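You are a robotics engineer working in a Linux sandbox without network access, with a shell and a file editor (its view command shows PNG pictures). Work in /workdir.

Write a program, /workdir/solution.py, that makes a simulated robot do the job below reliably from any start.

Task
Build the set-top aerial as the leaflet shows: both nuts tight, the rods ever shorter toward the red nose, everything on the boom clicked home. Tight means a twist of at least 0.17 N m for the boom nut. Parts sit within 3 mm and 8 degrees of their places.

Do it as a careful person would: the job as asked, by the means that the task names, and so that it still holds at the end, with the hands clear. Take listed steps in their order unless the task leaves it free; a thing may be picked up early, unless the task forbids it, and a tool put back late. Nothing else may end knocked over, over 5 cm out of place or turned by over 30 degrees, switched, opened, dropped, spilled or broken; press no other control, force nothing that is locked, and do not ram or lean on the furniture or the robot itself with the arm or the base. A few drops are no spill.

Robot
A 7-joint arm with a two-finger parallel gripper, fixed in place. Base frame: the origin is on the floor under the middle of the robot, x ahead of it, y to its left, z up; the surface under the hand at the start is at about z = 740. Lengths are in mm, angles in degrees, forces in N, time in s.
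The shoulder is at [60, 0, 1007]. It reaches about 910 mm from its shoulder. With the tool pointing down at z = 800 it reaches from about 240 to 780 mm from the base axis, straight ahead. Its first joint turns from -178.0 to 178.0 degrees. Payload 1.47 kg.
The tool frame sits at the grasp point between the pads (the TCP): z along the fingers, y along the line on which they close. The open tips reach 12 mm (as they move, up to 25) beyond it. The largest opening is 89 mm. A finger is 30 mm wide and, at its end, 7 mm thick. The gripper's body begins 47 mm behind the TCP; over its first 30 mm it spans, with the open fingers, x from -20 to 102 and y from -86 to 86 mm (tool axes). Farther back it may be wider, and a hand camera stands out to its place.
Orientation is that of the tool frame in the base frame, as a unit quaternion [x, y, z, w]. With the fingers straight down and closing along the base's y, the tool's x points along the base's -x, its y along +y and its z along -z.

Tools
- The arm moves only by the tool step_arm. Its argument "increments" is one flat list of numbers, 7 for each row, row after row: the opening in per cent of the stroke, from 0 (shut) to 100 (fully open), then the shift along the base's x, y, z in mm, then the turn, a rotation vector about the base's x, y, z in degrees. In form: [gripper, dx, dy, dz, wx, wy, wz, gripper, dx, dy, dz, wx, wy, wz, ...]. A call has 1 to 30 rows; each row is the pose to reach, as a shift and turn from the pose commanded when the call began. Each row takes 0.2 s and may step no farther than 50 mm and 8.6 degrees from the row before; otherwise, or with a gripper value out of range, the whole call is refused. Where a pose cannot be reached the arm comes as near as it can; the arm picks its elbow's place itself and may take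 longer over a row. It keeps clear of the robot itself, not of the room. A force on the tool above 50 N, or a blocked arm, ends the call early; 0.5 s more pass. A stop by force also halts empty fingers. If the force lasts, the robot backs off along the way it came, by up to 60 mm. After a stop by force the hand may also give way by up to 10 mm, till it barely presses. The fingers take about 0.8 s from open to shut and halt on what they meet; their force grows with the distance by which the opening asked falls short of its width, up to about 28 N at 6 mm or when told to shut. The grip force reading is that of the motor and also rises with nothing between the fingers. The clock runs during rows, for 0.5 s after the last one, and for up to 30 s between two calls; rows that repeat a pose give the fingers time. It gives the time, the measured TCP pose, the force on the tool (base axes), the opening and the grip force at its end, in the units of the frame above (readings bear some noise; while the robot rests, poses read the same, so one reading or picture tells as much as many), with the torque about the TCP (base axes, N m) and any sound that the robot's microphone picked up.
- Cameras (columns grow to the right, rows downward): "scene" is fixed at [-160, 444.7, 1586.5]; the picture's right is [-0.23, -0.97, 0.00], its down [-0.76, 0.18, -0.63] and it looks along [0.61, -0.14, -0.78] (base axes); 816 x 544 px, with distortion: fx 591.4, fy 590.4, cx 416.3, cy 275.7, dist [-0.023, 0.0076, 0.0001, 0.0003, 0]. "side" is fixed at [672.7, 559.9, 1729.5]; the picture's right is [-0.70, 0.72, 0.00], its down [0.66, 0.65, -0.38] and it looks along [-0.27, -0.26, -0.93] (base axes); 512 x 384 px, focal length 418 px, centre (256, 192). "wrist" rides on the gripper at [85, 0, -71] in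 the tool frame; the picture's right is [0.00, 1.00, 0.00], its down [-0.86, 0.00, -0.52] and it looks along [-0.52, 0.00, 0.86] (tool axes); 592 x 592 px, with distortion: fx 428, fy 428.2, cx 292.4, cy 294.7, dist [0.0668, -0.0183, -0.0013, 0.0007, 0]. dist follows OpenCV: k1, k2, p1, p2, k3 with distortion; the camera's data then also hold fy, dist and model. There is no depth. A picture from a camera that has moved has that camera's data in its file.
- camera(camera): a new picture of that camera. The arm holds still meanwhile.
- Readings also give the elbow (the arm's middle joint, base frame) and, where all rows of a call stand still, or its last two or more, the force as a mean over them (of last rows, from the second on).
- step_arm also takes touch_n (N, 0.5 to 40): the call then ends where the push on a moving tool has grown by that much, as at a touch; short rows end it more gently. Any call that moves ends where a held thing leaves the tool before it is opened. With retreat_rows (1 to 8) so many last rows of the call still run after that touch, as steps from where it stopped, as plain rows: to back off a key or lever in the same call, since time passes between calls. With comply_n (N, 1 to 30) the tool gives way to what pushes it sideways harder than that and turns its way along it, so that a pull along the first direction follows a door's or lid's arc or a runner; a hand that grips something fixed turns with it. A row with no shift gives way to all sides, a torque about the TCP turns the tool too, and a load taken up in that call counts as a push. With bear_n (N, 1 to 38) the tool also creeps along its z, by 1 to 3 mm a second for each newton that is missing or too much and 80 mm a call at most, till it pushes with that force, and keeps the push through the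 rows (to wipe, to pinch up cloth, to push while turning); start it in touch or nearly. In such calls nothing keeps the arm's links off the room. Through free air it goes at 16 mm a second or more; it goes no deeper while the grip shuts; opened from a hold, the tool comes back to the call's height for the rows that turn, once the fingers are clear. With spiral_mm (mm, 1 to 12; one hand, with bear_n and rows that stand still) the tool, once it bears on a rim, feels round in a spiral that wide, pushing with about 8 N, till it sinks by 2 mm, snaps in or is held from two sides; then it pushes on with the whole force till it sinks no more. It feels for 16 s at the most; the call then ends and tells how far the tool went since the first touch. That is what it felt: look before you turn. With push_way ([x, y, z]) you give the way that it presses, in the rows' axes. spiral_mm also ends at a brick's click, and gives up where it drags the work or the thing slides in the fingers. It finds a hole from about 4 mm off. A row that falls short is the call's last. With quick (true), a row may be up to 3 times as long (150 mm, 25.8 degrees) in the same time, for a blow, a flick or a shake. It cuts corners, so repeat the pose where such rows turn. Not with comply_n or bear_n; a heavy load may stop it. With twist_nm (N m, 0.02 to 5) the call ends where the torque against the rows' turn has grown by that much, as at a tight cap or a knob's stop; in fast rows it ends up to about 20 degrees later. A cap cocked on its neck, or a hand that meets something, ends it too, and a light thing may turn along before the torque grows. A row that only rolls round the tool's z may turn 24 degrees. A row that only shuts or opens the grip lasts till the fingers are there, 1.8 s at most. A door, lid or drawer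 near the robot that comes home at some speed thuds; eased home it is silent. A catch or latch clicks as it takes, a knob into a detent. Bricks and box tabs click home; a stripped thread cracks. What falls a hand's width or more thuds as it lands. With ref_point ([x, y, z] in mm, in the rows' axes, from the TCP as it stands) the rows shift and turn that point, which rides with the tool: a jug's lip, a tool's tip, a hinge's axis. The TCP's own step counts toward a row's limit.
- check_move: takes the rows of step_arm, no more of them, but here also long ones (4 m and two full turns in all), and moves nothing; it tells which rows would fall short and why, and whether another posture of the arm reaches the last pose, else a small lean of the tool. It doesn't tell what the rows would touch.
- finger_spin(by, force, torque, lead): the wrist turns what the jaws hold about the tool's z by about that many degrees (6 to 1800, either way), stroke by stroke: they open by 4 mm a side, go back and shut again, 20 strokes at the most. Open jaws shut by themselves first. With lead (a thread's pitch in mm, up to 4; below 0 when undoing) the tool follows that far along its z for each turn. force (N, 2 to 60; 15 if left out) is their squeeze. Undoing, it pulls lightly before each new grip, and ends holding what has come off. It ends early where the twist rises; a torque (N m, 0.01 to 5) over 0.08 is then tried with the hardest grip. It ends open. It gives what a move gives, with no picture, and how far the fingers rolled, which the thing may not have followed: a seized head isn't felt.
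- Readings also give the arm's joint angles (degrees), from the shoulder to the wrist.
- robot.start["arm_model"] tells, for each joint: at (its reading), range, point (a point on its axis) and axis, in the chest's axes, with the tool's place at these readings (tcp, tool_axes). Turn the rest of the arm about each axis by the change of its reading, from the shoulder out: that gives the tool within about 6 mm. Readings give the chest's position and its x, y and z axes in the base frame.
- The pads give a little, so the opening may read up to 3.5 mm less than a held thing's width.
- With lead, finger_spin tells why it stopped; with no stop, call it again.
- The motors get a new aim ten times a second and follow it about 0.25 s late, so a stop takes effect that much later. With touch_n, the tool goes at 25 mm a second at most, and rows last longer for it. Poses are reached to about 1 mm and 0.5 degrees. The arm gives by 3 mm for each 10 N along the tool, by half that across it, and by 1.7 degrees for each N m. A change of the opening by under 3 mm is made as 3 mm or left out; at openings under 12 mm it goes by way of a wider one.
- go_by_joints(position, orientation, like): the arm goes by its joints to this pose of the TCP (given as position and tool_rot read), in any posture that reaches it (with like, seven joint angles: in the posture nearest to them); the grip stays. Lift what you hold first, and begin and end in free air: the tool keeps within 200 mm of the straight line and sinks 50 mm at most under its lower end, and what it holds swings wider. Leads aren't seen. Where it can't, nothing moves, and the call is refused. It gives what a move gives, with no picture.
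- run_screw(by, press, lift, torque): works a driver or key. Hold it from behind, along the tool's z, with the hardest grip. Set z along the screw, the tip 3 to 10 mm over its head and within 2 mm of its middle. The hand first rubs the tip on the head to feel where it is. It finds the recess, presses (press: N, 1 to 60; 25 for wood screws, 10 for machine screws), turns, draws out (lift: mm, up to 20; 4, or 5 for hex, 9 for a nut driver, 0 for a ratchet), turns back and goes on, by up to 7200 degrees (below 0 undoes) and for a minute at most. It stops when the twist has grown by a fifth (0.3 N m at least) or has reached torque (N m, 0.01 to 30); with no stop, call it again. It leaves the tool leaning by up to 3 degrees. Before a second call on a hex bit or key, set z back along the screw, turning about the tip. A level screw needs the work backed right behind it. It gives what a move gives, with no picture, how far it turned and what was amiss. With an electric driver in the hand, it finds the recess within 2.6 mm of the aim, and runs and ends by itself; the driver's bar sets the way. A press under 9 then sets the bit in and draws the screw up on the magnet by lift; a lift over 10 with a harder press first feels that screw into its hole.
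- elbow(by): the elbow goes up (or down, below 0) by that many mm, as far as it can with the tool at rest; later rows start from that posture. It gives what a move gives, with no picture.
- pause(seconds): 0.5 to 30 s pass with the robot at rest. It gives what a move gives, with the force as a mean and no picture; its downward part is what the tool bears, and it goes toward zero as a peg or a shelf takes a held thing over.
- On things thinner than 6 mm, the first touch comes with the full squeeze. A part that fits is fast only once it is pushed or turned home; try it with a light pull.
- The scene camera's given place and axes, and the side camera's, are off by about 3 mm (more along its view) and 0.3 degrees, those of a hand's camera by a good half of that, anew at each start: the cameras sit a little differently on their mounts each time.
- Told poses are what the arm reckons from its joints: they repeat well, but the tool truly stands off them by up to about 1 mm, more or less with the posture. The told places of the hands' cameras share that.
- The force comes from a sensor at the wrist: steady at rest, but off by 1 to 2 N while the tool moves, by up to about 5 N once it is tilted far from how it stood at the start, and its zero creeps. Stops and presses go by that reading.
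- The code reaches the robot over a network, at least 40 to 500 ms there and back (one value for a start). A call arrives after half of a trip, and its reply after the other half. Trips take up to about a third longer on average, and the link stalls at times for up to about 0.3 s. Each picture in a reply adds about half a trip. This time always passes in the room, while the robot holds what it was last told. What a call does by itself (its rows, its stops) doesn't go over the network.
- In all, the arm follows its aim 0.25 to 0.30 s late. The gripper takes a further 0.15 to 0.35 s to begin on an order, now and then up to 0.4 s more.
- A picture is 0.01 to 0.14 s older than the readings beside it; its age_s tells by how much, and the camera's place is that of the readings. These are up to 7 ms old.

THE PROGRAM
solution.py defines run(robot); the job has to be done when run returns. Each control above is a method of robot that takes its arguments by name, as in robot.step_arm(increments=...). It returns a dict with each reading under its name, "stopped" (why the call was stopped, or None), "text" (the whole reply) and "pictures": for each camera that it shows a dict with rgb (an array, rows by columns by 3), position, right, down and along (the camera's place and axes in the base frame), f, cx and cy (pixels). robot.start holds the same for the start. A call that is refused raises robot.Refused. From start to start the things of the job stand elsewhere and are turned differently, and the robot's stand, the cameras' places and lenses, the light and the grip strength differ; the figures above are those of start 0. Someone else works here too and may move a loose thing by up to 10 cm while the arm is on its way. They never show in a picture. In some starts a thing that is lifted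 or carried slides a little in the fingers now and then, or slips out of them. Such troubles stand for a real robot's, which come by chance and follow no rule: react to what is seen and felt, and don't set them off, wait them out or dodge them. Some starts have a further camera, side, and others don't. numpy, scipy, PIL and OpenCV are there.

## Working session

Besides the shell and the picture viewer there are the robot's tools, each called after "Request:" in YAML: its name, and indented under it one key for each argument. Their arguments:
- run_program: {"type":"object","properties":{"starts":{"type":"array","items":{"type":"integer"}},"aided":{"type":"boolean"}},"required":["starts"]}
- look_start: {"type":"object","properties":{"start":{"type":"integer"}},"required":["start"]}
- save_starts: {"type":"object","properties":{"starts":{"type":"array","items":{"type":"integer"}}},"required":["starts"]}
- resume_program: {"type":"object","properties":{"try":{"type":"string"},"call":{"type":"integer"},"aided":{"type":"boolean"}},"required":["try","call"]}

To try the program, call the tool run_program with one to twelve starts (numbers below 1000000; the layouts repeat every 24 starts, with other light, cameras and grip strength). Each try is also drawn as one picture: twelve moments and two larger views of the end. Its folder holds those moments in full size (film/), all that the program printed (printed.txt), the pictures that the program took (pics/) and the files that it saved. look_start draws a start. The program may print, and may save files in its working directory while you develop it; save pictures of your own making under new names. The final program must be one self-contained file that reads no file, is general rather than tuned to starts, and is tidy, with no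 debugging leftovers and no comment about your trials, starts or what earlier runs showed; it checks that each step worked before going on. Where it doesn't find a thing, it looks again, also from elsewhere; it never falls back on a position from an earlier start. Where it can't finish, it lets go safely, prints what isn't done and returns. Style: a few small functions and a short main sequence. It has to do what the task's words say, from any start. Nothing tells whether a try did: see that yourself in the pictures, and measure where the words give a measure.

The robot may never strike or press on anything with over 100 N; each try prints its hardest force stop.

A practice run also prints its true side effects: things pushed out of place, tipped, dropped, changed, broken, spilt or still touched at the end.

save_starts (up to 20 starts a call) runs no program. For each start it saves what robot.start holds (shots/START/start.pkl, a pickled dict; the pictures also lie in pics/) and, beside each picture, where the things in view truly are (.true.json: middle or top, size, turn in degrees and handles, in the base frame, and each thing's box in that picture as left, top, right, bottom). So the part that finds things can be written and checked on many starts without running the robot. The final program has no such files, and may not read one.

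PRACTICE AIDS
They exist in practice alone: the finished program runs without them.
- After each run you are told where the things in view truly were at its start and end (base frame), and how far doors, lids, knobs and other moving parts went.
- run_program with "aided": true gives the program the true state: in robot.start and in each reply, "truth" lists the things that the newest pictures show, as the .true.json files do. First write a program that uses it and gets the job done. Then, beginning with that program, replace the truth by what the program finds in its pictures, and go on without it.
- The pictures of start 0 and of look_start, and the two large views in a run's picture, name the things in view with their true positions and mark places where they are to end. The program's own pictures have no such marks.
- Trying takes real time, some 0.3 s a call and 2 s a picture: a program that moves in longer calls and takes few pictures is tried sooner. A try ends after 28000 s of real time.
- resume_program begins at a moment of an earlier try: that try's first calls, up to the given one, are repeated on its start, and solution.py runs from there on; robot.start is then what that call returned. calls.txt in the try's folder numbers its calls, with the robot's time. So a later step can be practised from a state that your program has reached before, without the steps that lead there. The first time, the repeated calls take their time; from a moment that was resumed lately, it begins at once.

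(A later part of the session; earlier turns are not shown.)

```bash
cd /workdir && wc -l src/*.py && cat src/a_geometry.py src/b_parts.py
```

```text
  214 src/a_geometry.py
   62 src/b_parts.py
  187 src/c_vision.py
  171 src/d_arm.py
   85 src/e_bench.py
  121 src/f_find.py
  282 src/g_world.py
  194 src/h_plan.py
  120 src/i_handle.py
  245 src/j_build.py
 1681 total
"""Builds the set-top aerial: pillars, boom, nuts, terminal box, lid, reflector, rods.

Parts are found by colour and measured by fitting their shapes to the edges in the hand camera's
pictures. Lengths are in mm, angles in degrees; poses are 4 x 4 matrices in the base frame.
"""
import collections
import contextlib
import functools
import itertools
import re

import cv2
import numpy as np
from scipy.spatial import cKDTree
from scipy.spatial.transform import Rotation

X, Y, Z = np.eye(3)


class Setback(Exception):
    """A step went wrong; it can be tried again after a new look."""


class GiveUp(Exception):
    """The job cannot be finished."""


# ---------------------------------------------------------------- poses

def shift(*offset):
    pose = np.eye(4)
    pose[:3, 3] = np.ravel(offset)
    return pose


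def turn(axis, degrees=1.0):
    pose = np.eye(4)
    pose[:3, :3] = cv2.Rodrigues(np.radians(degrees) * np.asarray(axis, float))[0]
    return pose


def inv(pose):
    return np.linalg.inv(pose)


def carry(pose, points):
    return np.asarray(points, float) @ pose[:3, :3].T + pose[:3, 3]


def unit(vectors):
    return vectors / (np.linalg.norm(vectors, axis=-1, keepdims=True) + 1e-12)


def norm(vector):
    return float(np.linalg.norm(vector))


def heading(vector):
    return float(np.degrees(np.arctan2(vector[1], vector[0])))


def wrap(degrees):
    return (degrees + 180) % 360 - 180


def angle(a, b):
    return float(np.degrees(np.arccos(np.clip(unit(a) @ unit(b), -1, 1))))


def turn_between(start, end):
    """Rotation vector, in base axes, that takes one pose's attitude to the other's."""
    return Rotation.from_matrix(end[:3, :3] @ start[:3, :3].T).as_rotvec(degrees=True)


def nudge(pose, step, pivot):
    """The pose turned by step[3:] about a point and then shifted by step[:3]."""
    return shift(pivot + step[:3]) @ turn(step[3:]) @ shift(-pivot) @ pose


def is_upright(pose):
    return angle(pose[:3, 2], Z) < 30


def righted(pose, up, pivot):
    """The pose turned about a point till this way points straight up."""
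    return nudge(pose, np.r_[0, 0, 0, unit(np.cross(up, Z)) * angle(up, Z)], pivot)


# ---------------------------------------------------------------- shapes

class Shape:
    """Blocks and cylinders, each (colour, middle, size, cylinder's axis or None), the main one first."""

    def __init__(self, solids, holes=(), bevel=0.6):
        self.colours = np.array([s[0] for s in solids])
        self.middles = np.array([s[1] for s in solids], float)
        self.halves = np.array([s[2] for s in solids], float) / 2
        self.round = np.array([[s[3] not in (None, k) for k in range(3)] for s in solids])
        self.low = (self.middles - self.halves).min(0)
        self.high = (self.middles + self.halves).max(0)
        self.middle = (self.low + self.high) / 2
        self.core = self.middles[0]
        self.solids, self.holes, self.bevel = solids, holes, bevel
        self.corners = np.concatenate([self.middles + self.halves * signs
                                       for signs in itertools.product((1, -1), repeat=3)])

    def joined(self, other, offset):
        moved = [(colour, offset + middle, size, axis) for colour, middle, size, axis in other.solids]
        return Shape(self.solids + moved, self.holes, self.bevel)

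    def distances(self, points):
        """Signed distance of each point from each solid."""
        offset = points[:, None] - self.middles
        out = np.abs(offset) - self.halves
        radial = np.sqrt((offset ** 2 * self.round).sum(-1)) - (self.halves * self.round).max(1)
        out = np.where(self.round, -1e6, out)
        radial = np.where(self.round.any(1), radial, -1e6)
        outside = np.sqrt((np.maximum(out, 0) ** 2).sum(-1) + np.maximum(radial, 0) ** 2)
        return outside + np.minimum(np.maximum(out.max(-1), radial), 0)

    def crossings(self, points, ways, grow):
        """Where each line enters and leaves each solid; it enters after it leaves on a miss."""
        offset, halves = points[:, None] - self.middles, self.halves + grow
        ways = np.where(np.abs(ways) < 1e-9, 1e-9, ways)[:, None]
        one, two = (-halves - offset) / ways, (halves - offset) / ways
        enter, leave = np.minimum(one, two).max(-1), np.maximum(one, two).min(-1)
        a = (ways ** 2 * self.round).sum(-1) + 1e-12
        b = (ways * offset * self.round).sum(-1)
        c = (offset ** 2 * self.round).sum(-1) - (halves * self.round).max(1) ** 2
        root = np.sqrt(np.maximum(b * b - a * c, 0))
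        is_round = self.round.any(1)
        return (np.where(is_round, np.maximum(enter, (-b - root) / a), enter),
                np.where(is_round, np.minimum(leave, (-b + root) / a), leave))

    def hides(self, points, eye, grow):
        enter, leave = self.crossings(points, unit(eye - points), grow)
        return ((leave > enter) & (leave > 0)).any(1)

    def cloud(self):
        """Points on the solids' surfaces, at most 4 mm apart."""
        clouds = []
        for middle, half, is_round in zip(self.middles, self.halves, self.round):
            grid = np.stack(np.meshgrid(*(np.linspace(-1, 1, int(h / 2) + 2 + r) for h, r in zip(half, is_round))), -1)
            grid = grid[np.abs(grid).max(-1) == 1]
            grid[:, is_round] /= np.maximum(np.linalg.norm(grid[:, is_round], axis=1, keepdims=True), 1)
            clouds.append(middle + grid * half)
        return np.concatenate(clouds)

    def edges(self):
        """Samples along the edges: point, tangent, the two faces' normals, radius, solid."""
        rows = []
        for k in range(len(self.middles)):
            rows += self._cylinder_edges(k) if self.round[k].any() else self._block_edges(k)
        for middle, diameter, way in self.holes:
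            for out in circle(X, Y, 16):
                rows.append((middle + out * diameter / 2, np.cross(Z, out), way * Z, way * Z, 0, 0))
        point, tangent, one, two, radius, solid = (np.array(c) for c in zip(*rows))
        alike = self.colours == self.colours[solid][:, None]
        alike[np.arange(len(solid)), solid] = False
        joint = np.zeros(len(solid), bool)
        for face in (one, two):
            probe = point + face * (radius[:, None] + 0.3)
            joint |= ((self.distances(probe) < 0.1) & alike).any(1) & face.any(1)
        return [c[~joint] for c in (point, tangent, one, two, radius, solid)]

    def _block_edges(self, k):
        rows, half = [], self.halves[k] - self.bevel
        for a, b, c in ((X, Y, Z), (Y, Z, X), (Z, X, Y)):
            for one, two in itertools.product((b, -b), (c, -c)):
                rows += [(self.middles[k] + (a * t + one + two) * half, a, one, two, self.bevel, k)
                         for t in spread(half @ a, 2.0)]
        return rows

    def _cylinder_edges(self, k):
        a, b = np.eye(3)[self.round[k]]
        axis = np.cross(a, b)
        radius, half = self.halves[k] @ a, abs(self.halves[k] @ axis)
        rows = []
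        for way in (axis, -axis):
            rows += [(self.middles[k] + axis * half * t, way, 0 * X, 0 * X, radius, k)
                     for t in spread(half, 2.0)]
            rows += [(self.middles[k] + way * half + out * radius, np.cross(axis, out), way, out, 0, k)
                     for out in circle(a, b, 32 if radius > 6 else 16)]
        return rows

    def outline(self, eye):
        """The edge samples that an eye sees: point, outward way, tangent, colour, on the rim?"""
        point, tangent, one, two, radius, solid = self.edges
        sight = unit(eye - point)
        a, b = (one * sight).sum(1), (two * sight).sum(1)
        out = unit(np.cross(tangent, sight))
        out[(out * (one + two)).sum(1) < 0] *= -1
        rim, crease = (a * b <= 0), (a > 0.1) & (b > 0.1)
        point = point + radius[:, None] * np.where(rim[:, None], out, unit(one + two))
        seen = np.flatnonzero(rim | crease)
        seen = seen[~self.hides(point[seen], eye, -0.6 * self.bevel)]
        enter, leave = self.crossings(point[seen] + out[seen] * 0.8, sight[seen], 0)
        colour = self.colours[solid[seen]]
        backed = ((leave > enter) & (self.colours == colour[:, None])).any(1)
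        return point[seen], out[seen], tangent[seen], colour, rim[seen] & ~backed


def spread(half, spacing):
    """Even samples of -1..1 for an edge with this half length."""
    count = int(np.clip(2 * half / spacing, 2, max(16, half / 4)))
    return (np.arange(count) + 0.5) / count * 2 - 1


def circle(a, b, count):
    return [a * np.cos(t) + b * np.sin(t) for t in np.arange(count) * 2 * np.pi / count]


# ---------------------------------------------------------------- the kit and the hand
# A part's frame has its origin at the middle of its underside, z up and y along its rod or long
# side; the boom's and the foot's x points toward the nose.

def saddle(top):
    legs = [("black", (0, side * 12.2, 5.35), (17.6, 3.25, 10.7), None) for side in (1, -1)]
    pin = ("black", (0, 0, 7.2), (4, 4, 7), 2)
    return [("black", (0, 0, (10.7 + top) / 2), (17.6, 27.6, top - 10.7), None), *legs, pin]


def bar(length, height, root=13.8):
    end = length / 2 - 5.5
    return [solid for side in (1, -1) for solid in (
        ("metal", (0, side * (root + end) / 2, height), (6.8, end - root, 6.8), 1),
        ("red", (0, side * (end + 2.75), height), (6.8, 5.5, 6.8), 1))]


STUDS = (-111, 111)
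SEATS = {"reflector": -175, "box": -143, "rod 260": -81, "rod 240": -49, "rod 220": -17,
         "rod 200": 15, "rod 180": 47, "rod 160": 79, "rod 140": 143, "rod 120": 175}
RODS = {f"rod {length}": length for length in range(260, 100, -20)}
EITHER_WAY_UP = ("pillar", "boom")
PLATE_TOP, STUD_TOP, PILLAR_TOP, BOOM_TOP, BAR_HEIGHT = 14, 83, 40, 14, 17.7
SHAPES = {
    "foot": Shape([("iron", (0, 0, PLATE_TOP / 2), (276, 83, PLATE_TOP), None)]
                  + [("metal", (x, 0, (PLATE_TOP + STUD_TOP) / 2), (5.8, 5.8, STUD_TOP - PLATE_TOP), 2)
                     for x in STUDS], bevel=2.3),
    "pillar": Shape([("metal", (0, 0, 20), (20.2, 20.2, PILLAR_TOP), 2)], [(Z * PILLAR_TOP, 6.3, 1)]),
    "boom": Shape([("metal", (-2, 0, 7), (376, 20, BOOM_TOP), None), ("red", (190, 0, 7), (8, 20, BOOM_TOP), None)],
                  [(X * x + Z * BOOM_TOP, 6.85 if x in STUDS else 5.05, 1) for x in (*STUDS, *SEATS.values())]),
    "nut": Shape([("blue", (0, 0, 8.35), (25, 25, 8.7), 2), ("blue", (0, 0, 2), (12, 12, 4), 2)], [(Z * 12.7, 6, 1)]),
    "box": Shape([("orange", (0, 0, 24.65), (23.6, 33.6, 16.1), None)] + saddle(16.6)),
    "lid": Shape([("orange", (0, 0, 10.1), (24, 34, 7), None), ("orange", (0, 0, 3.3), (18, 28, 6.6), None)]),
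    "reflector": Shape(saddle(30) + bar(270, 22.6) + bar(270, 57.6, 6.75)
                       + [("black", (0, 0, 46.1), (5.6, 13.5, 32.2), None)]),
    **{name: Shape(saddle(24.5) + bar(length, BAR_HEIGHT)) for name, length in RODS.items()},
}

CAMERA = np.eye(4)
CAMERA[:3] = np.transpose([[0, 1, 0], [-0.8565, 0, -0.5161], [-0.5161, 0, 0.8565], [85, 0, -71]])


def tip_reach(gap):
    """How far the finger tips stand out beyond the tool's origin at this opening."""
    return np.sqrt(55 ** 2 - (gap / 2 - 9) ** 2) - 29.8


def finger_solids(gap):
    half, tip = gap / 2, tip_reach(gap)
    return [("hand", (0, side * (half + out), tip - back), size, None) for side in (1, -1)
            for out, back, size in ((3.5, 20.5, (31, 7, 41)), (10.75, 24.25, (18, 7.5, 33.5)),
                                    (16, 48, (28, 22, 14)), (26, 63, (28, 48, 18)))]


@functools.cache
def hand_shape(gap):
    return Shape(finger_solids(gap) + [
        ("hand", (5, 0, -66), (54, 104, 38), None), ("hand", (0, 0, -120), (80, 104, 70), None),
        ("hand", (-44.5, 0, -104.5), (25, 36, 37), None), ("hand", (92, 0, -86), (36, 32, 36), None),
        ("hand", (58, 0, -112), (44, 30, 26), None), ("hand", (0, 0, -225), (90, 90, 140), 2)])
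```

```bash
cd /workdir && cat src/d_arm.py src/h_plan.py
```

```text
# ---------------------------------------------------------------- the arm

JOINT_ROOM = np.array([[5, 5, 5, 42, 60, 105, 20], [5, 5, 5, 8, 60, 25, 20]])


def pose_of(reading):
    pose = shift(reading["position"])
    pose[:3, :3] = Rotation.from_quat(reading["tool_rot"]).as_matrix()
    return pose


def opening(gap):
    """A gap between the fingers in per cent of their stroke."""
    return float(np.clip(gap / 0.889, 0, 100))


def down(yaw):
    """The tool pointing straight down, its camera on the side opposite to this heading."""
    return turn(Z, yaw) @ np.diag([-1.0, 1, -1, 1])


class Kinematics:
    """Tells the joint angles for a pose of the tool, with the elbow upright."""

    def __init__(self, start):
        model, chest = start["arm_model"], shift(start["chest position"])
        chest[:3, :3] = np.transpose(start["chest axes"])
        self.zero, self.limits = np.array(model["at"]), np.array(model["range"])
        self.points, self.axes = carry(chest, model["point"]), unit(np.array(model["axis"]) @ chest[:3, :3].T)
        self.tool = shift(model["tcp"])
        self.tool[:3, :3] = Rotation.from_matrix(np.transpose(model["tool_axes"])).as_matrix()
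        self.tool, self.shoulder = chest @ self.tool, self.points[1]

    def forward(self, joints):
        """The tool's pose, and its motion per degree of each joint."""
        pose, points, axes = np.eye(4), [], []
        for point, axis, degrees in zip(self.points, self.axes, joints - self.zero):
            points.append(carry(pose, point))
            axes.append(pose[:3, :3] @ axis)
            step = turn(axis, degrees)
            step[:3, 3] = point - step[:3, :3] @ point
            pose = pose @ step
        pose = pose @ self.tool
        return pose, np.c_[np.radians(np.cross(axes, pose[:3, 3] - points)), axes].T

    def solve(self, pose):
        """Joint angles with room to spare on all sides, or None."""
        bearing = heading(pose[:3, 3] - 200 * pose[:3, 2] - self.shoulder)
        joints = np.array([bearing, 20, 0, 100, 0, 80, 0.0])
        joints[6] = heading(self.forward(joints)[0][:3, :3].T @ pose[:3, 0])
        free, weight = [0, 1, 3, 4, 5, 6], np.array([1, 1, 1, 4, 4, 4])
        for _ in range(25):
            reached, slopes = self.forward(joints)
            error = np.r_[pose[:3, 3] - reached[:3, 3], turn_between(reached, pose)] * weight
            if norm(error) < 0.5:
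                joints[6] = wrap(joints[6])
                inside = (joints > self.limits[:, 0] + JOINT_ROOM[0]) & (joints < self.limits[:, 1] - JOINT_ROOM[1])
                return joints if inside.all() else None
            slopes = slopes[:, free] * weight[:, None]
            step = np.linalg.solve(slopes.T @ slopes + 0.02 * np.eye(6), slopes.T @ error)
            joints[free] += step * min(1, 25 / np.abs(step).max())
        return None


def between(start, end, pace):
    """Poses along the straight way from one pose to another, at most `pace` mm and 8 degrees apart."""
    step = np.r_[end[:3, 3] - start[:3, 3], turn_between(start, end)]
    count = int(np.ceil(max(norm(step[:3]) / pace, norm(step[3:]) / 8) - 0.001))
    return [nudge(start, step * (k + 1) / count, start[:3, 3]) for k in range(count)]


class Arm:
    """Moves the tool through poses and keeps the latest readings."""

    def __init__(self, robot):
        self.robot, self.kinematics = robot, Kinematics(robot.start)
        self.reading, self.aim, self.opening = robot.start, pose_of(robot.start), 100
        self.load, self.sounds = np.zeros((0, 3)), []

    @property
    def pose(self):
        return pose_of(self.reading)

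    @property
    def gap(self):
        return self.reading["finger_gap"]

    @property
    def force(self):
        return np.array(self.reading.get("mean force", self.reading["force"]))

    def call(self, control, **arguments):
        """Runs a control that ends wherever it ends."""
        try:
            self.reading = getattr(self.robot, control)(**arguments)
        except self.robot.Refused as refusal:
            raise Setback(f"{control} was refused") from refusal
        self.aim = self.pose
        self.sounds += re.findall(r"[a-z]+", str(self.reading.get("heard", "")))
        return self.reading

    def heard(self, *sounds):
        return any(sound in self.sounds for sound in sounds)

    def rows(self, poses, **options):
        """Runs one row for each pose; tells why that was stopped, if it was."""
        steps = [[self.opening, *(pose[:3, 3] - self.aim[:3, 3]), *turn_between(self.aim, pose)] for pose in poses]
        self.call("step_arm", increments=np.round(steps, 3).ravel().tolist(), **options)
        if not self.reading["stopped"] and "bear_n" not in options and "comply_n" not in options:
            self.aim = poses[-1]
        return self.reading["stopped"]

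    def move(self, *stations, pace=45, **options):
        """Goes in straight lines through the stations; tells why that was stopped, if it was."""
        poses = [pose for a, b in zip((self.aim, *stations), stations) for pose in between(a, b, pace)]
        for first in range(0, len(poses), 20):
            if stopped := self.rows(poses[first:first + 20], **options):
                return stopped
        return None

    def fingers(self, gap):
        """Opens or shuts the fingers where the tool stands."""
        self.opening = opening(gap)
        self.rows([self.aim] * 3)

    def bearing(self, point):
        return heading(point - self.kinematics.shoulder)

    def reaches(self, pose):
        return self.kinematics.solve(pose) is not None

    def raised(self, pose, height):
        """The pose lifted, if need be, till the hand and what it holds are above a height."""
        lowest = carry(pose, np.r_[hand_shape(20).corners, hand_shape(89).corners, self.load])[:, 2].min()
        return shift(Z * max(height - lowest, 0)) @ pose

    def follow(self, *stations, **options):
        """Goes to each station in turn, where nothing should be in the way."""
        for station in stations:
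            if self.move(station, **options) or norm(self.pose[:3, 3] - station[:3, 3]) > 5:
                raise Setback("the hand was stopped on its way")

    def overhead(self, pose, height):
        """A reachable pose over this one, above a height, with its joint angles; or None."""
        above = self.raised(pose, height)
        inward = shift(-8 * unit((pose[:3, 3] - self.kinematics.shoulder) * (1, 1, 0)))
        for _ in range(6):
            if (joints := self.kinematics.solve(above)) is not None:
                return above, joints
            above = inward @ above
        return None

    def travel(self, target, height):
        """Goes to a pose by a way that stays above a height and within the joints' ranges."""
        if not (goal := self.overhead(target, height)):
            raise Setback("a pose is out of reach")
        self.follow((self.overhead(self.aim, height) or [self.raised(self.aim, height)])[0])
        (above, end), start = goal, np.array(self.reading["joint angles"])
        count = int(np.abs(end - start).max() / 25) + 1
        way = [self.kinematics.forward(start + (end - start) * k / count)[0] for k in range(1, count)]
        if self.move(*(self.raised(pose, height) for pose in way), above):
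            raise Setback("the hand was stopped on its way")
        if abs(self.reading["joint angles"][4] - end[4]) > 12:
            with contextlib.suppress(Setback):
                self.call("elbow", by=60)
        self.follow(target)

    def picture(self):
        return View(self.robot.camera(camera="wrist")["pictures"]["wrist"], Shape(finger_solids(self.gap)))


# ---------------------------------------------------------------- grips and places

Grip = collections.namedtuple("Grip", "tool width gap cost")
Grip.__doc__ = "The tool's pose in a part's frame, the width held, the opening to come with, a cost."
ROOM_NEEDED, HOVER = 1.5, 40
LEAFLET_SLOPE = np.radians(57)


def tool_at(anchor, closing, tilt, depth, width):
    """The tool coming from above with its tips so far past an anchor; a tilt lifts the camera."""
    pose, across = shift(anchor), unit(np.cross(Z, closing))
    pose[:3, :3] = np.transpose([across, closing, np.cross(across, closing)])
    return pose @ turn(Y, tilt) @ shift(0, 0, depth - tip_reach(width))


def mounting_grips(name):
    """The grips from straight above that leave the fingers room where the part goes."""
    tips, widths, offsets = {
        "pillar": (22, dict.fromkeys(range(0, 180, 15), 20), (0,)),
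        "nut": (4.5, dict.fromkeys(range(0, 180, 15), 24), (0,)),
        "boom": (3, {90: 20}, (0, -25, 25, -45, 45)),
        "box": (18, {90: 33.6}, (0,)),
        "lid": (7.5, {90: 34, 0: 24}, (0,)),
        "reflector": (35, {0: 6.8}, (0,)),
    }.get(name, (19.3, {0: 18}, (0,)))
    return [Grip(tool_at((x, 0, tips), turn(Z, yaw + flip)[:3, 0], 0, 0, width), width, width + spare, abs(x) / 10 + cost)
            for yaw, width in widths.items() for flip in (0, 180) for x in offsets
            for spare, cost in ((13, 0), (9, 1), (6, 3))]


def bar_holds(part):
    """Anchor, closing way, depth, width and cost of the holds on a bar beside its saddle."""
    pose, end = part.pose, part.shape.high[1] - 14
    level = unit(np.cross(pose[:3, 1], Z))
    heights = (BAR_HEIGHT,) if part.name in RODS else (22.6, 57.6)
    for z, y, side, lean, depth in itertools.product(heights, {34, 46, min(70, end), end}, (1, -1),
                                                     range(-30, 31, 10), (5, 3, 1.5)):
        yield (carry(pose, (0, side * y, z)), turn(pose[:3, 1], lean)[:3, :3] @ level, depth, 6.8,
               abs(lean) / 15 + y / 40 + 5 / depth)


def face_holds(part):
    """The same for the holds across a part's body."""
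    shape, pose = part.shape, part.pose
    body = shape.corners[np.abs(shape.corners[:, 1]) < 18]
    low, high = body.min(0), body.max(0)
    for way in [Z, *(circle(X, Y, 24)[:12] if shape.round[0].any() else (X, Y))]:
        width, slant = (high - low)[np.abs(way).argmax()], abs(pose[2, :3] @ way)
        anchor = carry(pose, shape.core + way * (way @ ((low + high) / 2 - shape.core)))
        if slant < 0.55 and width < 65:
            yield from ((anchor, pose[:3, :3] @ way, depth, width, slant * 6 + 10 / (depth + 3)) for depth in (9, 6, 3, 0))


def moving_grips(part):
    """All sorts of grips on a part as it lies, the plainest first."""
    holds = [*face_holds(part), *(bar_holds(part) if part.shape.high[1] > 50 else ())]
    grips = [Grip(inv(part.pose) @ tool_at(anchor, closing * flip, tilt, depth, width), width, width + spare,
                  cost + abs(tilt) / 12 - spare / 5)
             for anchor, closing, depth, width, cost in holds for flip in (1, -1) for spare in (13, 7, 4.5)
             for tilt in (0, 15, -15, 30, -30, 45)]
    return sorted(grips, key=lambda grip: grip.cost)


def better_attitudes(part):
    """Rising lists of attitudes to set a part down in: upright, else on its side, else as it is.

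    A part left a little short of an attitude tips into it by itself.
    """
    attitude = shift(-part.pose[:3, 3]) @ part.pose
    ups = [attitude[:3, 2] * way for way in ((1, -1) if part.name in EITHER_WAY_UP else (1,))]
    tilt = min(angle(up, Z) for up in ups)
    for short in (0, 8, 15)[:1 if tilt < 30 else 3 if part.name in RODS else 2]:
        yield [turn(unit(np.cross(up, Z)), angle(up, Z) - short) @ attitude for up in ups if angle(up, Z) < 135], 0
    if tilt > 105:
        for short, fall in ((0, 0), (12, 3), (24, 7)):
            yield [turn(axis * way, tilt - 90 - short) @ attitude for axis in attitude[:3, :2].T for way in (1, -1)
                   if angle((turn(axis * way, tilt - 90) @ attitude)[:3, 2], Z) < 100], fall
    if tilt >= 30:
        yield [attitude], 2


class Room:
    """What the hand and a part in it have to keep clear of."""

    def __init__(self, scene, part, to_come=()):
        self.arm, self.board, self.part, self.ceiling = scene.arm, scene.board, part, scene.ceiling
        self.points = np.concatenate([scene.fixtures, *to_come, *(other.cloud for other in scene.known([part]))])

    def distance(self, shape, pose, points):
        local = carry(inv(pose), points)
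        return shape.distances(local[((local > shape.low - 8) & (local < shape.high + 8)).all(1)]).min(initial=8)

    def headroom(self, tool, *gaps):
        """How far the hand stays above the floor and in front of the leaflet behind the board."""
        corners = carry(tool, np.concatenate([hand_shape(gap).corners for gap in gaps]))
        x, y, z = carry(inv(self.board.pose), corners).T
        leaflet = (self.board.half[1] + 15 - y) * np.sin(LEAFLET_SLOPE) + (z - TABLE) * np.cos(LEAFLET_SLOPE)
        return min((z - self.board.floor(corners)).min(), leaflet[np.abs(x) < 260].min(initial=99))

    def hand_room(self, grip, pose):
        """The room round the hand when it takes the part at this pose; 0 if it can't."""
        tool = pose @ grip.tool
        if (self.headroom(tool, grip.gap, grip.width) < ROOM_NEEDED
                or self.distance(hand_shape(grip.gap), grip.tool, self.part.shape.cloud) < ROOM_NEEDED):
            return 0
        room = self.distance(hand_shape(grip.gap), tool, self.points)
        return room if room > ROOM_NEEDED and self.arm.reaches(tool) else 0

    def way_out(self, grip, pose, loaded):
        """Stations that take the hand, with the part or without it, to where it can rise freely."""
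        tool, hand = pose @ grip.tool, hand_shape(grip.width if loaded else grip.gap)
        first = shift(Z * 5) @ tool if loaded else tool @ shift(0, 0, -HOVER)
        apart = self.points[self.part.shape.distances(carry(inv(pose), self.points)).min(1) > 2] if loaded else None
        for aside in [0 * X] + [way * far for far in (40, 90) for way in circle(X, Y, 8)]:
            stations = [first, shift(aside) @ first]
            if not self.arm.reaches(stations[1]) or not (top := self.arm.overhead(stations[1], self.ceiling + 30)):
                continue
            samples = [step for a, b in zip([tool, *stations], [*stations, top[0]]) for step in between(a, b, 12)]
            if all(self.distance(hand, step, self.points) > ROOM_NEEDED
                   and (not loaded or self.distance(self.part.shape, step @ inv(grip.tool), apart) > 0.5)
                   for step in samples):
                return stations
        return None

    def can_take(self, grip, pose):
        return (self.hand_room(grip, pose) > ROOM_NEEDED
                and self.way_out(grip, pose, False) and self.way_out(grip, pose, True))

    def mounting_grip(self, pose, seats):
        """The best grip with which the part can be taken from a pose to one of its seats, or None."""
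        if angle(pose[:3, 2], Z) > 12:
            return None
        rated = [(min(room, 5) - grip.cost, grip) for grip in mounting_grips(self.part.name)
                 if (room := self.hand_room(grip, pose)) > ROOM_NEEDED]
        rated.sort(key=lambda pair: -pair[0])
        return next((grip for _, grip in rated if self.can_take(grip, pose)
                     and any(self.arm.reaches(shift(Z * 30) @ seat @ grip.tool) for seat in seats)), None)

    def spots(self):
        """Free places on the board within easy reach, the roomiest first."""
        grid = self.board.area(-22, 12).reshape(-1, 3)
        radius = np.linalg.norm((grid - self.arm.kinematics.shoulder)[:, :2], axis=1)
        room = cKDTree(self.points[self.points[:, 2] > self.board.top + 2, :2]).query(grid[:, :2])[0]
        rating = (np.minimum(room, 65) + np.minimum(-self.board.overhang(grid), 55)
                  - np.maximum(np.abs(radius - 500) - 100, 0) / 3)
        return distinct(zip(rating[room > 28], grid[room > 28]), 40)[:24]

    def hand_lift(self, grip, attitude):
        """How far the part stays above the floor, in this attitude, when the hand gets down to it."""
        hand = np.r_[hand_shape(grip.gap).corners, hand_shape(grip.width).corners]
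        return max(0, carry(attitude, self.part.shape.cloud)[:, 2].min() + ROOM_NEEDED + 0.5
                   - carry(attitude @ grip.tool, hand)[:, 2].min())

    def resting_pose(self, grip, attitudes, seats=()):
        """Where the part, held like this, can be set down in one of the attitudes; or None.

        Upright, it has to be mountable from there; else its top should face away from the robot.
        """
        shape, things = self.part.shape, self.points[self.points[:, 2] > self.board.top + 2]
        for attitude, spot in itertools.product(attitudes, self.spots):
            height = self.hand_lift(grip, attitude) - carry(attitude, shape.cloud)[:, 2].min()
            laid = shift(*-carry(attitude, shape.core)[:2], height) @ attitude
            upright = is_upright(laid)
            best = (heading(self.board.pose[:, 0]) - heading(laid[:3, 0]) if upright
                    else self.arm.bearing(spot) - heading(laid[:3, 2]))
            for yaw in sorted(range(-180, 180, 30), key=abs):
                pose = shift(spot) @ turn(Z, best + yaw) @ laid
                if (self.distance(shape, pose, things) > 4 and self.hand_room(grip, pose) > 5
                        and self.can_take(grip, pose)
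                        and not (upright and seats and not self.mounting_grip(righted(pose, pose[:3, 2], pose[:3, 3]), seats))):
                    return pose
        return None

    def grips(self):
        return [grip for grip in moving_grips(self.part)
                if self.headroom(self.part.pose @ grip.tool, grip.gap, grip.width) > ROOM_NEEDED]

    def hems_in(self):
        pose = self.part.pose
        return not any(self.hand_room(grip, pose) > 2 * ROOM_NEEDED and self.can_take(grip, pose) for grip in self.grips)

    def rearrangement(self, seats, later):
        """A grip, and a pose to set the part down in, that bring it closer to being mountable; or None."""
        takes = functools.cache(lambda k: self.can_take(self.grips[k], self.part.pose))
        for attitudes, fall in better_attitudes(self.part):
            suited = ((k, [a for a in attitudes if self.hand_lift(grip, a) <= fall]) for k, grip in enumerate(self.grips))
            for k, choice in itertools.islice(((k, choice) for k, choice in suited if choice and takes(k)), 6):
                if (pose := later.resting_pose(self.grips[k], choice, seats)) is not None:
                    return self.grips[k], pose
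        return None
```

```bash
cd /workdir && cat src/i_handle.py src/j_build.py
```

```text
# ---------------------------------------------------------------- taking and moving parts

class Handler:
    """Takes parts, sets them down and finds them again."""

    def __init__(self, robot):
        self.arm = Arm(robot)
        self.scene = Scene(self.arm)
        self.grip = self.hold = self.origin = None

    def locate(self, name):
        """The loose parts of this name, after a new look at whatever is in doubt."""
        scene = self.scene
        if any(part.mounted and part.doubted for part in scene.parts):
            scene.find_aerial()
        if sought := [part for part in scene.parts if part.doubted or (part.name == name and part.pose is None)]:
            scene.search(sought)
        if not (found := [part for part in scene.known() if part.name == name and not part.mounted]):
            raise GiveUp(f"the {name} is nowhere to be seen")
        return found

    def way_out(self, part, grip, pose, loaded):
        straight = shift(Z * 5) @ pose @ grip.tool if loaded else pose @ grip.tool @ shift(0, 0, -HOVER)
        return Room(self.scene, part).way_out(grip, pose, loaded) or [straight, straight]

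    def grasp(self, part, grip):
        """Looks at a part from close by and shuts the fingers on it."""
        arm, scene = self.arm, self.scene
        hover, aside = self.way_out(part, grip, part.pose, False)
        arm.opening = opening(grip.gap)
        arm.travel(aside, scene.ceiling)
        try:
            arm.follow(hover, pace=15, touch_n=6)
            scene.refresh(part, scene.look())
            tool = part.pose @ grip.tool
            arm.follow(tool @ shift(0, 0, 20 - HOVER), pace=12, touch_n=5)
            arm.move(tool, pace=4, touch_n=4)
            if norm(arm.pose[:3, 3] - tool[:3, 3]) > 2:
                raise Setback("the fingers met something")
            arm.fingers(0)
            NOTE("gripped", part.name, arm.gap, grip.width, (arm.pose - tool)[:3, 3].round(1))
            if not -4 < arm.gap - grip.width < 3:
                raise Setback("the fingers missed it")
        except Setback:
            part.doubted = True
            arm.fingers(grip.gap)
            arm.move(hover, aside, pace=20)
            raise
        miss = carry(inv(arm.pose), tool[:3, 3]) * (1, 0, 1)
        self.grip, self.hold, self.origin = grip, shift(miss) @ inv(grip.tool), part.pose
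        scene.in_hand, arm.load = part, carry(self.hold, part.shape.corners)

    def take(self, part, grip):
        """Grasps a part and lifts it clear of what is round it."""
        self.grasp(part, grip)
        near, aside = self.way_out(part, grip, part.pose, True)
        self.arm.follow(near, aside, pace=15)
        if self.arm.move(shift(Z * 25) @ aside, pace=5, touch_n=6):
            raise Setback("it did not come away freely")

    def let_go(self, gap):
        arm, part = self.arm, self.scene.in_hand
        part.pose = arm.pose @ self.hold
        arm.fingers(gap)
        self.scene.in_hand, arm.load = None, np.zeros((0, 3))

    def set_down(self, pose):
        """Lowers the held part till it touches, and draws the hand away."""
        arm, scene, part = self.arm, self.scene, self.scene.in_hand
        grip = self.grip._replace(tool=inv(self.hold))
        tool, (near, aside) = pose @ grip.tool, self.way_out(part, grip, pose, True)
        arm.travel(shift(Z * 30) @ aside, scene.ceiling)
        for station in (aside, near, shift(Z * -1.5) @ tool):
            if arm.move(station, pace=4, touch_n=3):
                break
        NOTE("set down", part.name, (arm.pose - tool)[:3, 3].round(1), arm.reading["stopped"])
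        if not self.holds():
            raise Setback("it slipped out of the fingers")
        if arm.pose[2, 3] > tool[2, 3] + 10:
            scene.fixtures = np.r_[scene.fixtures, carry(arm.pose @ self.hold, part.shape.cloud)]
            raise Setback("something is in the way")
        self.let_go(grip.gap)
        flat = scene.laid_flat(part.name, part.pose)
        part.doubted = flat is None or angle(pose[:3, 2], Z) > 3
        arm.follow(*self.way_out(part, grip, part.pose, False), pace=10)
        part.pose, part.flat = (part.pose if flat is None else flat), flat is not None

    def rearrange(self, part, seats, to_come=()):
        """Moves a part to where it is easier to take, and rights it if it can; tells whether it did."""
        if not (plan := Room(self.scene, part).rearrangement(seats, Room(self.scene, part, to_come))):
            NOTE("no way", part.name, WHERE(self.scene, part))
            return False
        grip, pose = plan
        NOTE("rearrange", part.name, WHERE(self.scene, part), ">", round(angle(pose[:3, 2], Z)), "lean", round(angle((part.pose @ grip.tool)[:3, 2], -Z)), round(angle((pose @ grip.tool)[:3, 2], -Z)), grip[1:3], grip.tool[:3, 3].round(), carry(inv(self.scene.board.pose), pose[:3, 3]).round())
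        self.take(part, grip)
        self.set_down(pose)
        return True

    def holds(self):
        return self.arm.gap > self.grip.width - 5

    def free_hand(self):
        """After a setback: notes where a part fell, or puts down the one that is still held."""
        arm, scene, part = self.arm, self.scene, self.scene.in_hand
        for trial in range(4):
            if not scene.in_hand:
                return
            arm.rows([arm.pose] * 4)
            if not self.holds():
                self.let_go(self.grip.gap)
                part.pose, part.doubted = shift(Z * (scene.board.top - part.place[2])) @ part.pose, True
                return
            attitude = shift(-self.origin[:3, 3]) @ self.origin
            pose = Room(scene, part).resting_pose(self.grip, [attitude]) if trial else self.origin
            with contextlib.suppress(Setback):
                self.set_down(self.origin if pose is None else pose)
        if scene.in_hand:
            raise GiveUp(f"the {part.name} could not be put down")


# ---------------------------------------------------------------- building

Step = collections.namedtuple("Step", "name base seat entry")
Step.__doc__ = "A part, what it goes on, its place on the foot, and how far above that it meets its guide."
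BOOM_SEAT = PLATE_TOP + PILLAR_TOP
NUT_SEAT, SADDLE_SEAT = BOOM_SEAT + BOOM_TOP, BOOM_SEAT + BOOM_TOP - 10.7
STEPS = [
    *(Step("pillar", "foot", (x, 0, PLATE_TOP), STUD_TOP - PLATE_TOP) for x in STUDS),
    Step("boom", "foot", (0, 0, BOOM_SEAT), STUD_TOP - BOOM_SEAT),
    *(Step("nut", "boom", (x, 0, NUT_SEAT), STUD_TOP - NUT_SEAT) for x in STUDS),
    Step("box", "boom", (SEATS["box"], 0, SADDLE_SEAT), 10.7),
    Step("lid", "box", (SEATS["box"], 0, SADDLE_SEAT + 26.1), 6.6),
    *(Step(name, "boom", (SEATS[name], 0, SADDLE_SEAT), 10.7) for name in ("reflector", *RODS)),
]
SIGHT = 24
THREAD_PITCH, NUT_TORQUE, HARDEST_PUSH = 1.0, 0.35, 32


class Builder(Handler):
    """Mounts parts on the foot."""

    def seats(self, step):
        """The poses that a step's part may have when mounted."""
        yaws = range(0, 360, {"boom": 360, "pillar": 15, "nut": 15}.get(step.name, 180))
        return [self.scene.foot.pose @ shift(step.seat) @ turn(Z, yaw) for yaw in yaws]

    def outlook(self, steps):
        return [carry(self.seats(step)[0], SHAPES[step.name].cloud) for step in steps]

    def make_way(self, step):
        """Moves a loose part that this step would hem in; tells whether there was one."""
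        coming, first = self.outlook([step]), STEPS.index(step)
        for k, later in enumerate(STEPS[first:]):
            for part in self.scene.known():
                if (part.name == later.name != step.name and not part.mounted
                        and np.linalg.norm((coming[0] - part.place)[:, :2], axis=1).min() < 70
                        and Room(self.scene, part, coming).hems_in()
                        and self.rearrange(part, self.seats(later), self.outlook(STEPS[first:first + k]))):
                    return True
        return False

    def handiest(self, step, tools):
        """Which of the tool's poses leaves the wrist the most room; a nut needs it for turning."""
        joints = [self.arm.kinematics.solve(shift(Z * 30) @ tool) for tool in tools]
        return int(np.argmin([999 if q is None else abs(q[6] + 135 * (step.name == "nut")) for q in joints]))

    def line_up(self, step, way):
        """Measures the held part and its base in one picture; gives the tool's pose at the seat."""
        arm, scene = self.arm, self.scene
        for _ in range(3):
            view = scene.look()
            self.hold = scene.measure_hold(self.hold, view)
            scene.refresh(scene.named(step.base)[0], view)
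            home = self.seats(step)[way] @ inv(self.hold)
            above = shift(Z * (step.entry + SIGHT)) @ home
            if norm(above[:3, 3] - arm.pose[:3, 3]) < 3 and norm(turn_between(arm.pose, above)) < 1.5:
                break
            arm.follow(above)
        return home

    def aim_at(self, entry):
        """Goes to a pose, and makes up for some of what the arm misses it by."""
        arm = self.arm
        arm.follow(entry, pace=5, touch_n=4)
        miss = np.r_[entry[:2, 3] - arm.pose[:2, 3], 0, turn_between(arm.pose, entry)]
        NOTE("miss", miss.round(2))
        if norm(miss) > 0.6:
            arm.rows([nudge(arm.aim, miss / 2, arm.aim[:3, 3])])

    def lower(self, home, slack):
        """Lowers the held part over its guide, feeling round if it meets the rim; tells whether it got there."""
        arm = self.arm
        for trial in range(3):
            arm.move(shift(Z * (home[2, 3] - 3 - arm.aim[2, 3])) @ arm.aim, pace=3, touch_n=3)
            NOTE("lowered", round(arm.pose[2, 3] - home[2, 3], 1), carry(inv(home), arm.pose[:3, 3])[:2].round(2), arm.force)
            if not self.holds():
                raise Setback("it slipped out of the fingers")
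            if arm.pose[2, 3] < home[2, 3] + slack:
                return True
            if trial == 1:
                arm.rows([arm.aim] * 5, bear_n=8, spiral_mm=3)
                NOTE("spiral", arm.reading["stopped"], arm.reading.get("the tool went since the first touch"))
                arm.move(arm.pose)
        return False

    def press_home(self, rest):
        """Presses straight down till the part snaps in; tells whether it is fast."""
        arm = self.arm
        for _ in range(14):
            push = arm.force - rest
            if arm.heard("snap", "click") or push[2] > HARDEST_PUSH:
                break
            arm.rows([shift(0.3 * push[0], 0.3 * push[1], -3) @ arm.aim] * 2)
        NOTE("pressed", arm.sounds, push.round(1), arm.pose[:3, 3])
        arm.move(arm.pose, pace=4)
        return arm.heard("snap", "click") or self.holds_fast(rest)

    def holds_fast(self, rest):
        """Tries the held part with a light pull."""
        arm, start = self.arm, self.arm.pose
        for _ in range(12):
            if (arm.force - rest)[2] < -2.5 or arm.pose[2, 3] > start[2, 3] + 2.5:
                break
            arm.rows([shift(Z) @ arm.aim] * 2)
        fast = (arm.force - rest)[2] < -2.5 and arm.pose[2, 3] < start[2, 3] + 1.5
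        NOTE("pull", fast, arm.force - rest, arm.pose[2, 3] - start[2, 3])
        arm.move(start)
        return fast

    def start_thread(self, rest):
        """Turns the nut most of a turn onto its stud; tells whether the thread has caught."""
        arm, start = self.arm, self.arm.aim
        stud = (arm.pose @ self.hold)[:3, 3]
        arm.move(*(nudge(start, np.r_[0, 0, -1.5 - THREAD_PITCH * degrees / 360, 0, 0, -degrees], stud)
                   for degrees in range(0, 281, 40)), twist_nm=0.25)
        NOTE("thread", arm.reading["stopped"], arm.force, arm.pose[:3, 3] - start[:3, 3])
        arm.move(arm.pose)
        return self.holds_fast(rest)

    def tighten(self, nut):
        """Spins a nut down its stud till the twist rises."""
        arm = self.arm
        for _ in range(5):
            over = shift(nut.pose[:3, 3] + Z * (6 + tip_reach(24))) @ down(heading(-arm.pose[:3, 0]))
            arm.follow(over, pace=4, touch_n=5)
            reading = arm.call("finger_spin", by=900, force=15, torque=NUT_TORQUE, lead=0.1)
            NOTE("spin", reading["fingers rolled"], reading["stopped"], reading["position"], arm.sounds)
            if "twist" in (reading["stopped"] or ""):
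                return
        raise Setback("the nut does not get tight")

    def fasten(self, step, home):
        """Takes the held part down to its seat and makes it fast there; tells whether it is."""
        rest = self.arm.force
        self.arm.sounds.clear()
        if step.name == "nut":
            return self.lower(home, 11) and self.start_thread(rest)
        return self.lower(home, min(4, step.entry / 2)) and (step.base == "foot" or self.press_home(rest))

    def insert(self, step):
        """Brings the held part onto its seat; it backs off and aims anew if the part won't go."""
        arm, height = self.arm, self.scene.ceiling
        way = self.handiest(step, [seat @ inv(self.hold) for seat in self.seats(step)])
        for _ in range(4):
            arm.travel(shift(Z * (step.entry + SIGHT)) @ self.seats(step)[way] @ inv(self.hold), height)
            home = self.line_up(step, way)
            self.aim_at(shift(Z * (step.entry + 3)) @ home)
            if self.fasten(step, home):
                NOTE("home", step.name, carry(inv(home), arm.pose[:3, 3]).round(2))
                return
            if arm.move(shift(Z * (home[2, 3] + step.entry + 10 - arm.aim[2, 3])) @ arm.aim, pace=3, touch_n=7):
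                arm.move(arm.pose)
                self.let_go(self.grip.width + 4)
                raise Setback("it is stuck")
        raise Setback("it does not go on")

    def finish(self, step, part):
        """Lets go of a part on its seat, tightens it if it is a nut, and checks that it stays."""
        arm, scene = self.arm, self.scene
        self.let_go(self.grip.width + (3.5 if step.name in RODS else 6))
        part.pose, part.flat = min(self.seats(step), key=lambda seat: norm(turn_between(seat, part.pose))), True
        if step.name == "nut":
            self.tighten(part)
        arm.follow(shift(Z * HOVER) @ arm.aim, pace=10)
        seen = scene.sight(part, scene.look(), (2, 2, 3, 1, 3, 3))
        NOTE("done", step.name, arm.sounds)
        if arm.heard("pop"):
            for other in scene.known():
                other.mounted &= not (other.name in SEATS and norm(other.place - part.place) < 45)
            raise Setback("something has come unclipped")
        if seen[2, 3] > part.pose[2, 3] + 3:
            raise Setback("it has not stayed on its seat")
        part.mounted = True

    def lies_on_seat(self, step, part):
        return any(norm((part.pose - seat)[:2, 3]) < 4 and -4 < (part.pose - seat)[2, 3] < step.entry + 2
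                   and norm(turn_between(seat, part.pose)) < 12 for seat in self.seats(step))

    def settle(self, step, part):
        """Tries a part that already lies on its seat, and puts it on anew if it is loose."""
        grips = [grip._replace(gap=grip.width + (3.5 if step.name in RODS else 9)) for grip in mounting_grips(step.name)
                 if not grip.cost]
        self.grasp(part, grips[self.handiest(step, [part.pose @ grip.tool for grip in grips])])
        home = shift(self.seats(step)[0][:3, 3] - part.pose[:3, 3]) @ self.arm.pose
        self.arm.sounds.clear()
        if not (self.lower(home, 4) if step.base == "foot" else self.holds_fast(self.arm.force)):
            self.insert(step)

    def advance(self, step, trial):
        """Mounts a step's part, or does something that has to come first."""
        parts, seats = self.locate(step.name), self.seats(step)
        for part in parts:
            if self.lies_on_seat(step, part):
                self.settle(step, part)
                self.finish(step, part)
                return
        if self.make_way(step):
            return
        for part in parts:
            if grip := Room(self.scene, part).mounting_grip(part.pose, seats):
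                self.take(part, grip)
                self.insert(step)
                self.finish(step, part)
                return
        part = parts[trial % len(parts)]
        part.doubted = not self.rearrange(part, seats) or part.doubted

    def to_do(self):
        return [step for step in STEPS
                if not any(part.mounted and self.lies_on_seat(step, part) for part in self.scene.named(step.name))]

    def build(self):
        """Does the leaflet's steps in their order, with new tries after setbacks."""
        trials = collections.Counter()
        while to_do := self.to_do():
            step = to_do[0]
            trials[step] += 1
            if trials[step] > 15:
                raise GiveUp(f"the {step.name} could not be mounted")
            try:
                self.advance(step, trials[step])
            except Setback as setback:
                NOTE("SETBACK", step.name, setback, self.arm.reading["stopped"])
                self.free_hand()

    def withdraw(self):
        """Empties the hand and lifts it clear of everything."""
        arm, scene = self.arm, self.scene
        with contextlib.suppress(Setback, GiveUp):
            self.free_hand()
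        with contextlib.suppress(Setback):
            arm.move(arm.raised(arm.aim, scene.ceiling + 60 if scene.board else 0))


def run(robot):
    builder = Builder(robot)
    HOOK(builder)
    try:
        builder.scene.survey()
        HOOK(builder)
        builder.build()
        print("The aerial is built.")
    except (Setback, GiveUp) as trouble:
        print(f"Stopped, since {trouble}. Not mounted: {', '.join(step.name for step in builder.to_do())}.")
    builder.withdraw()
```

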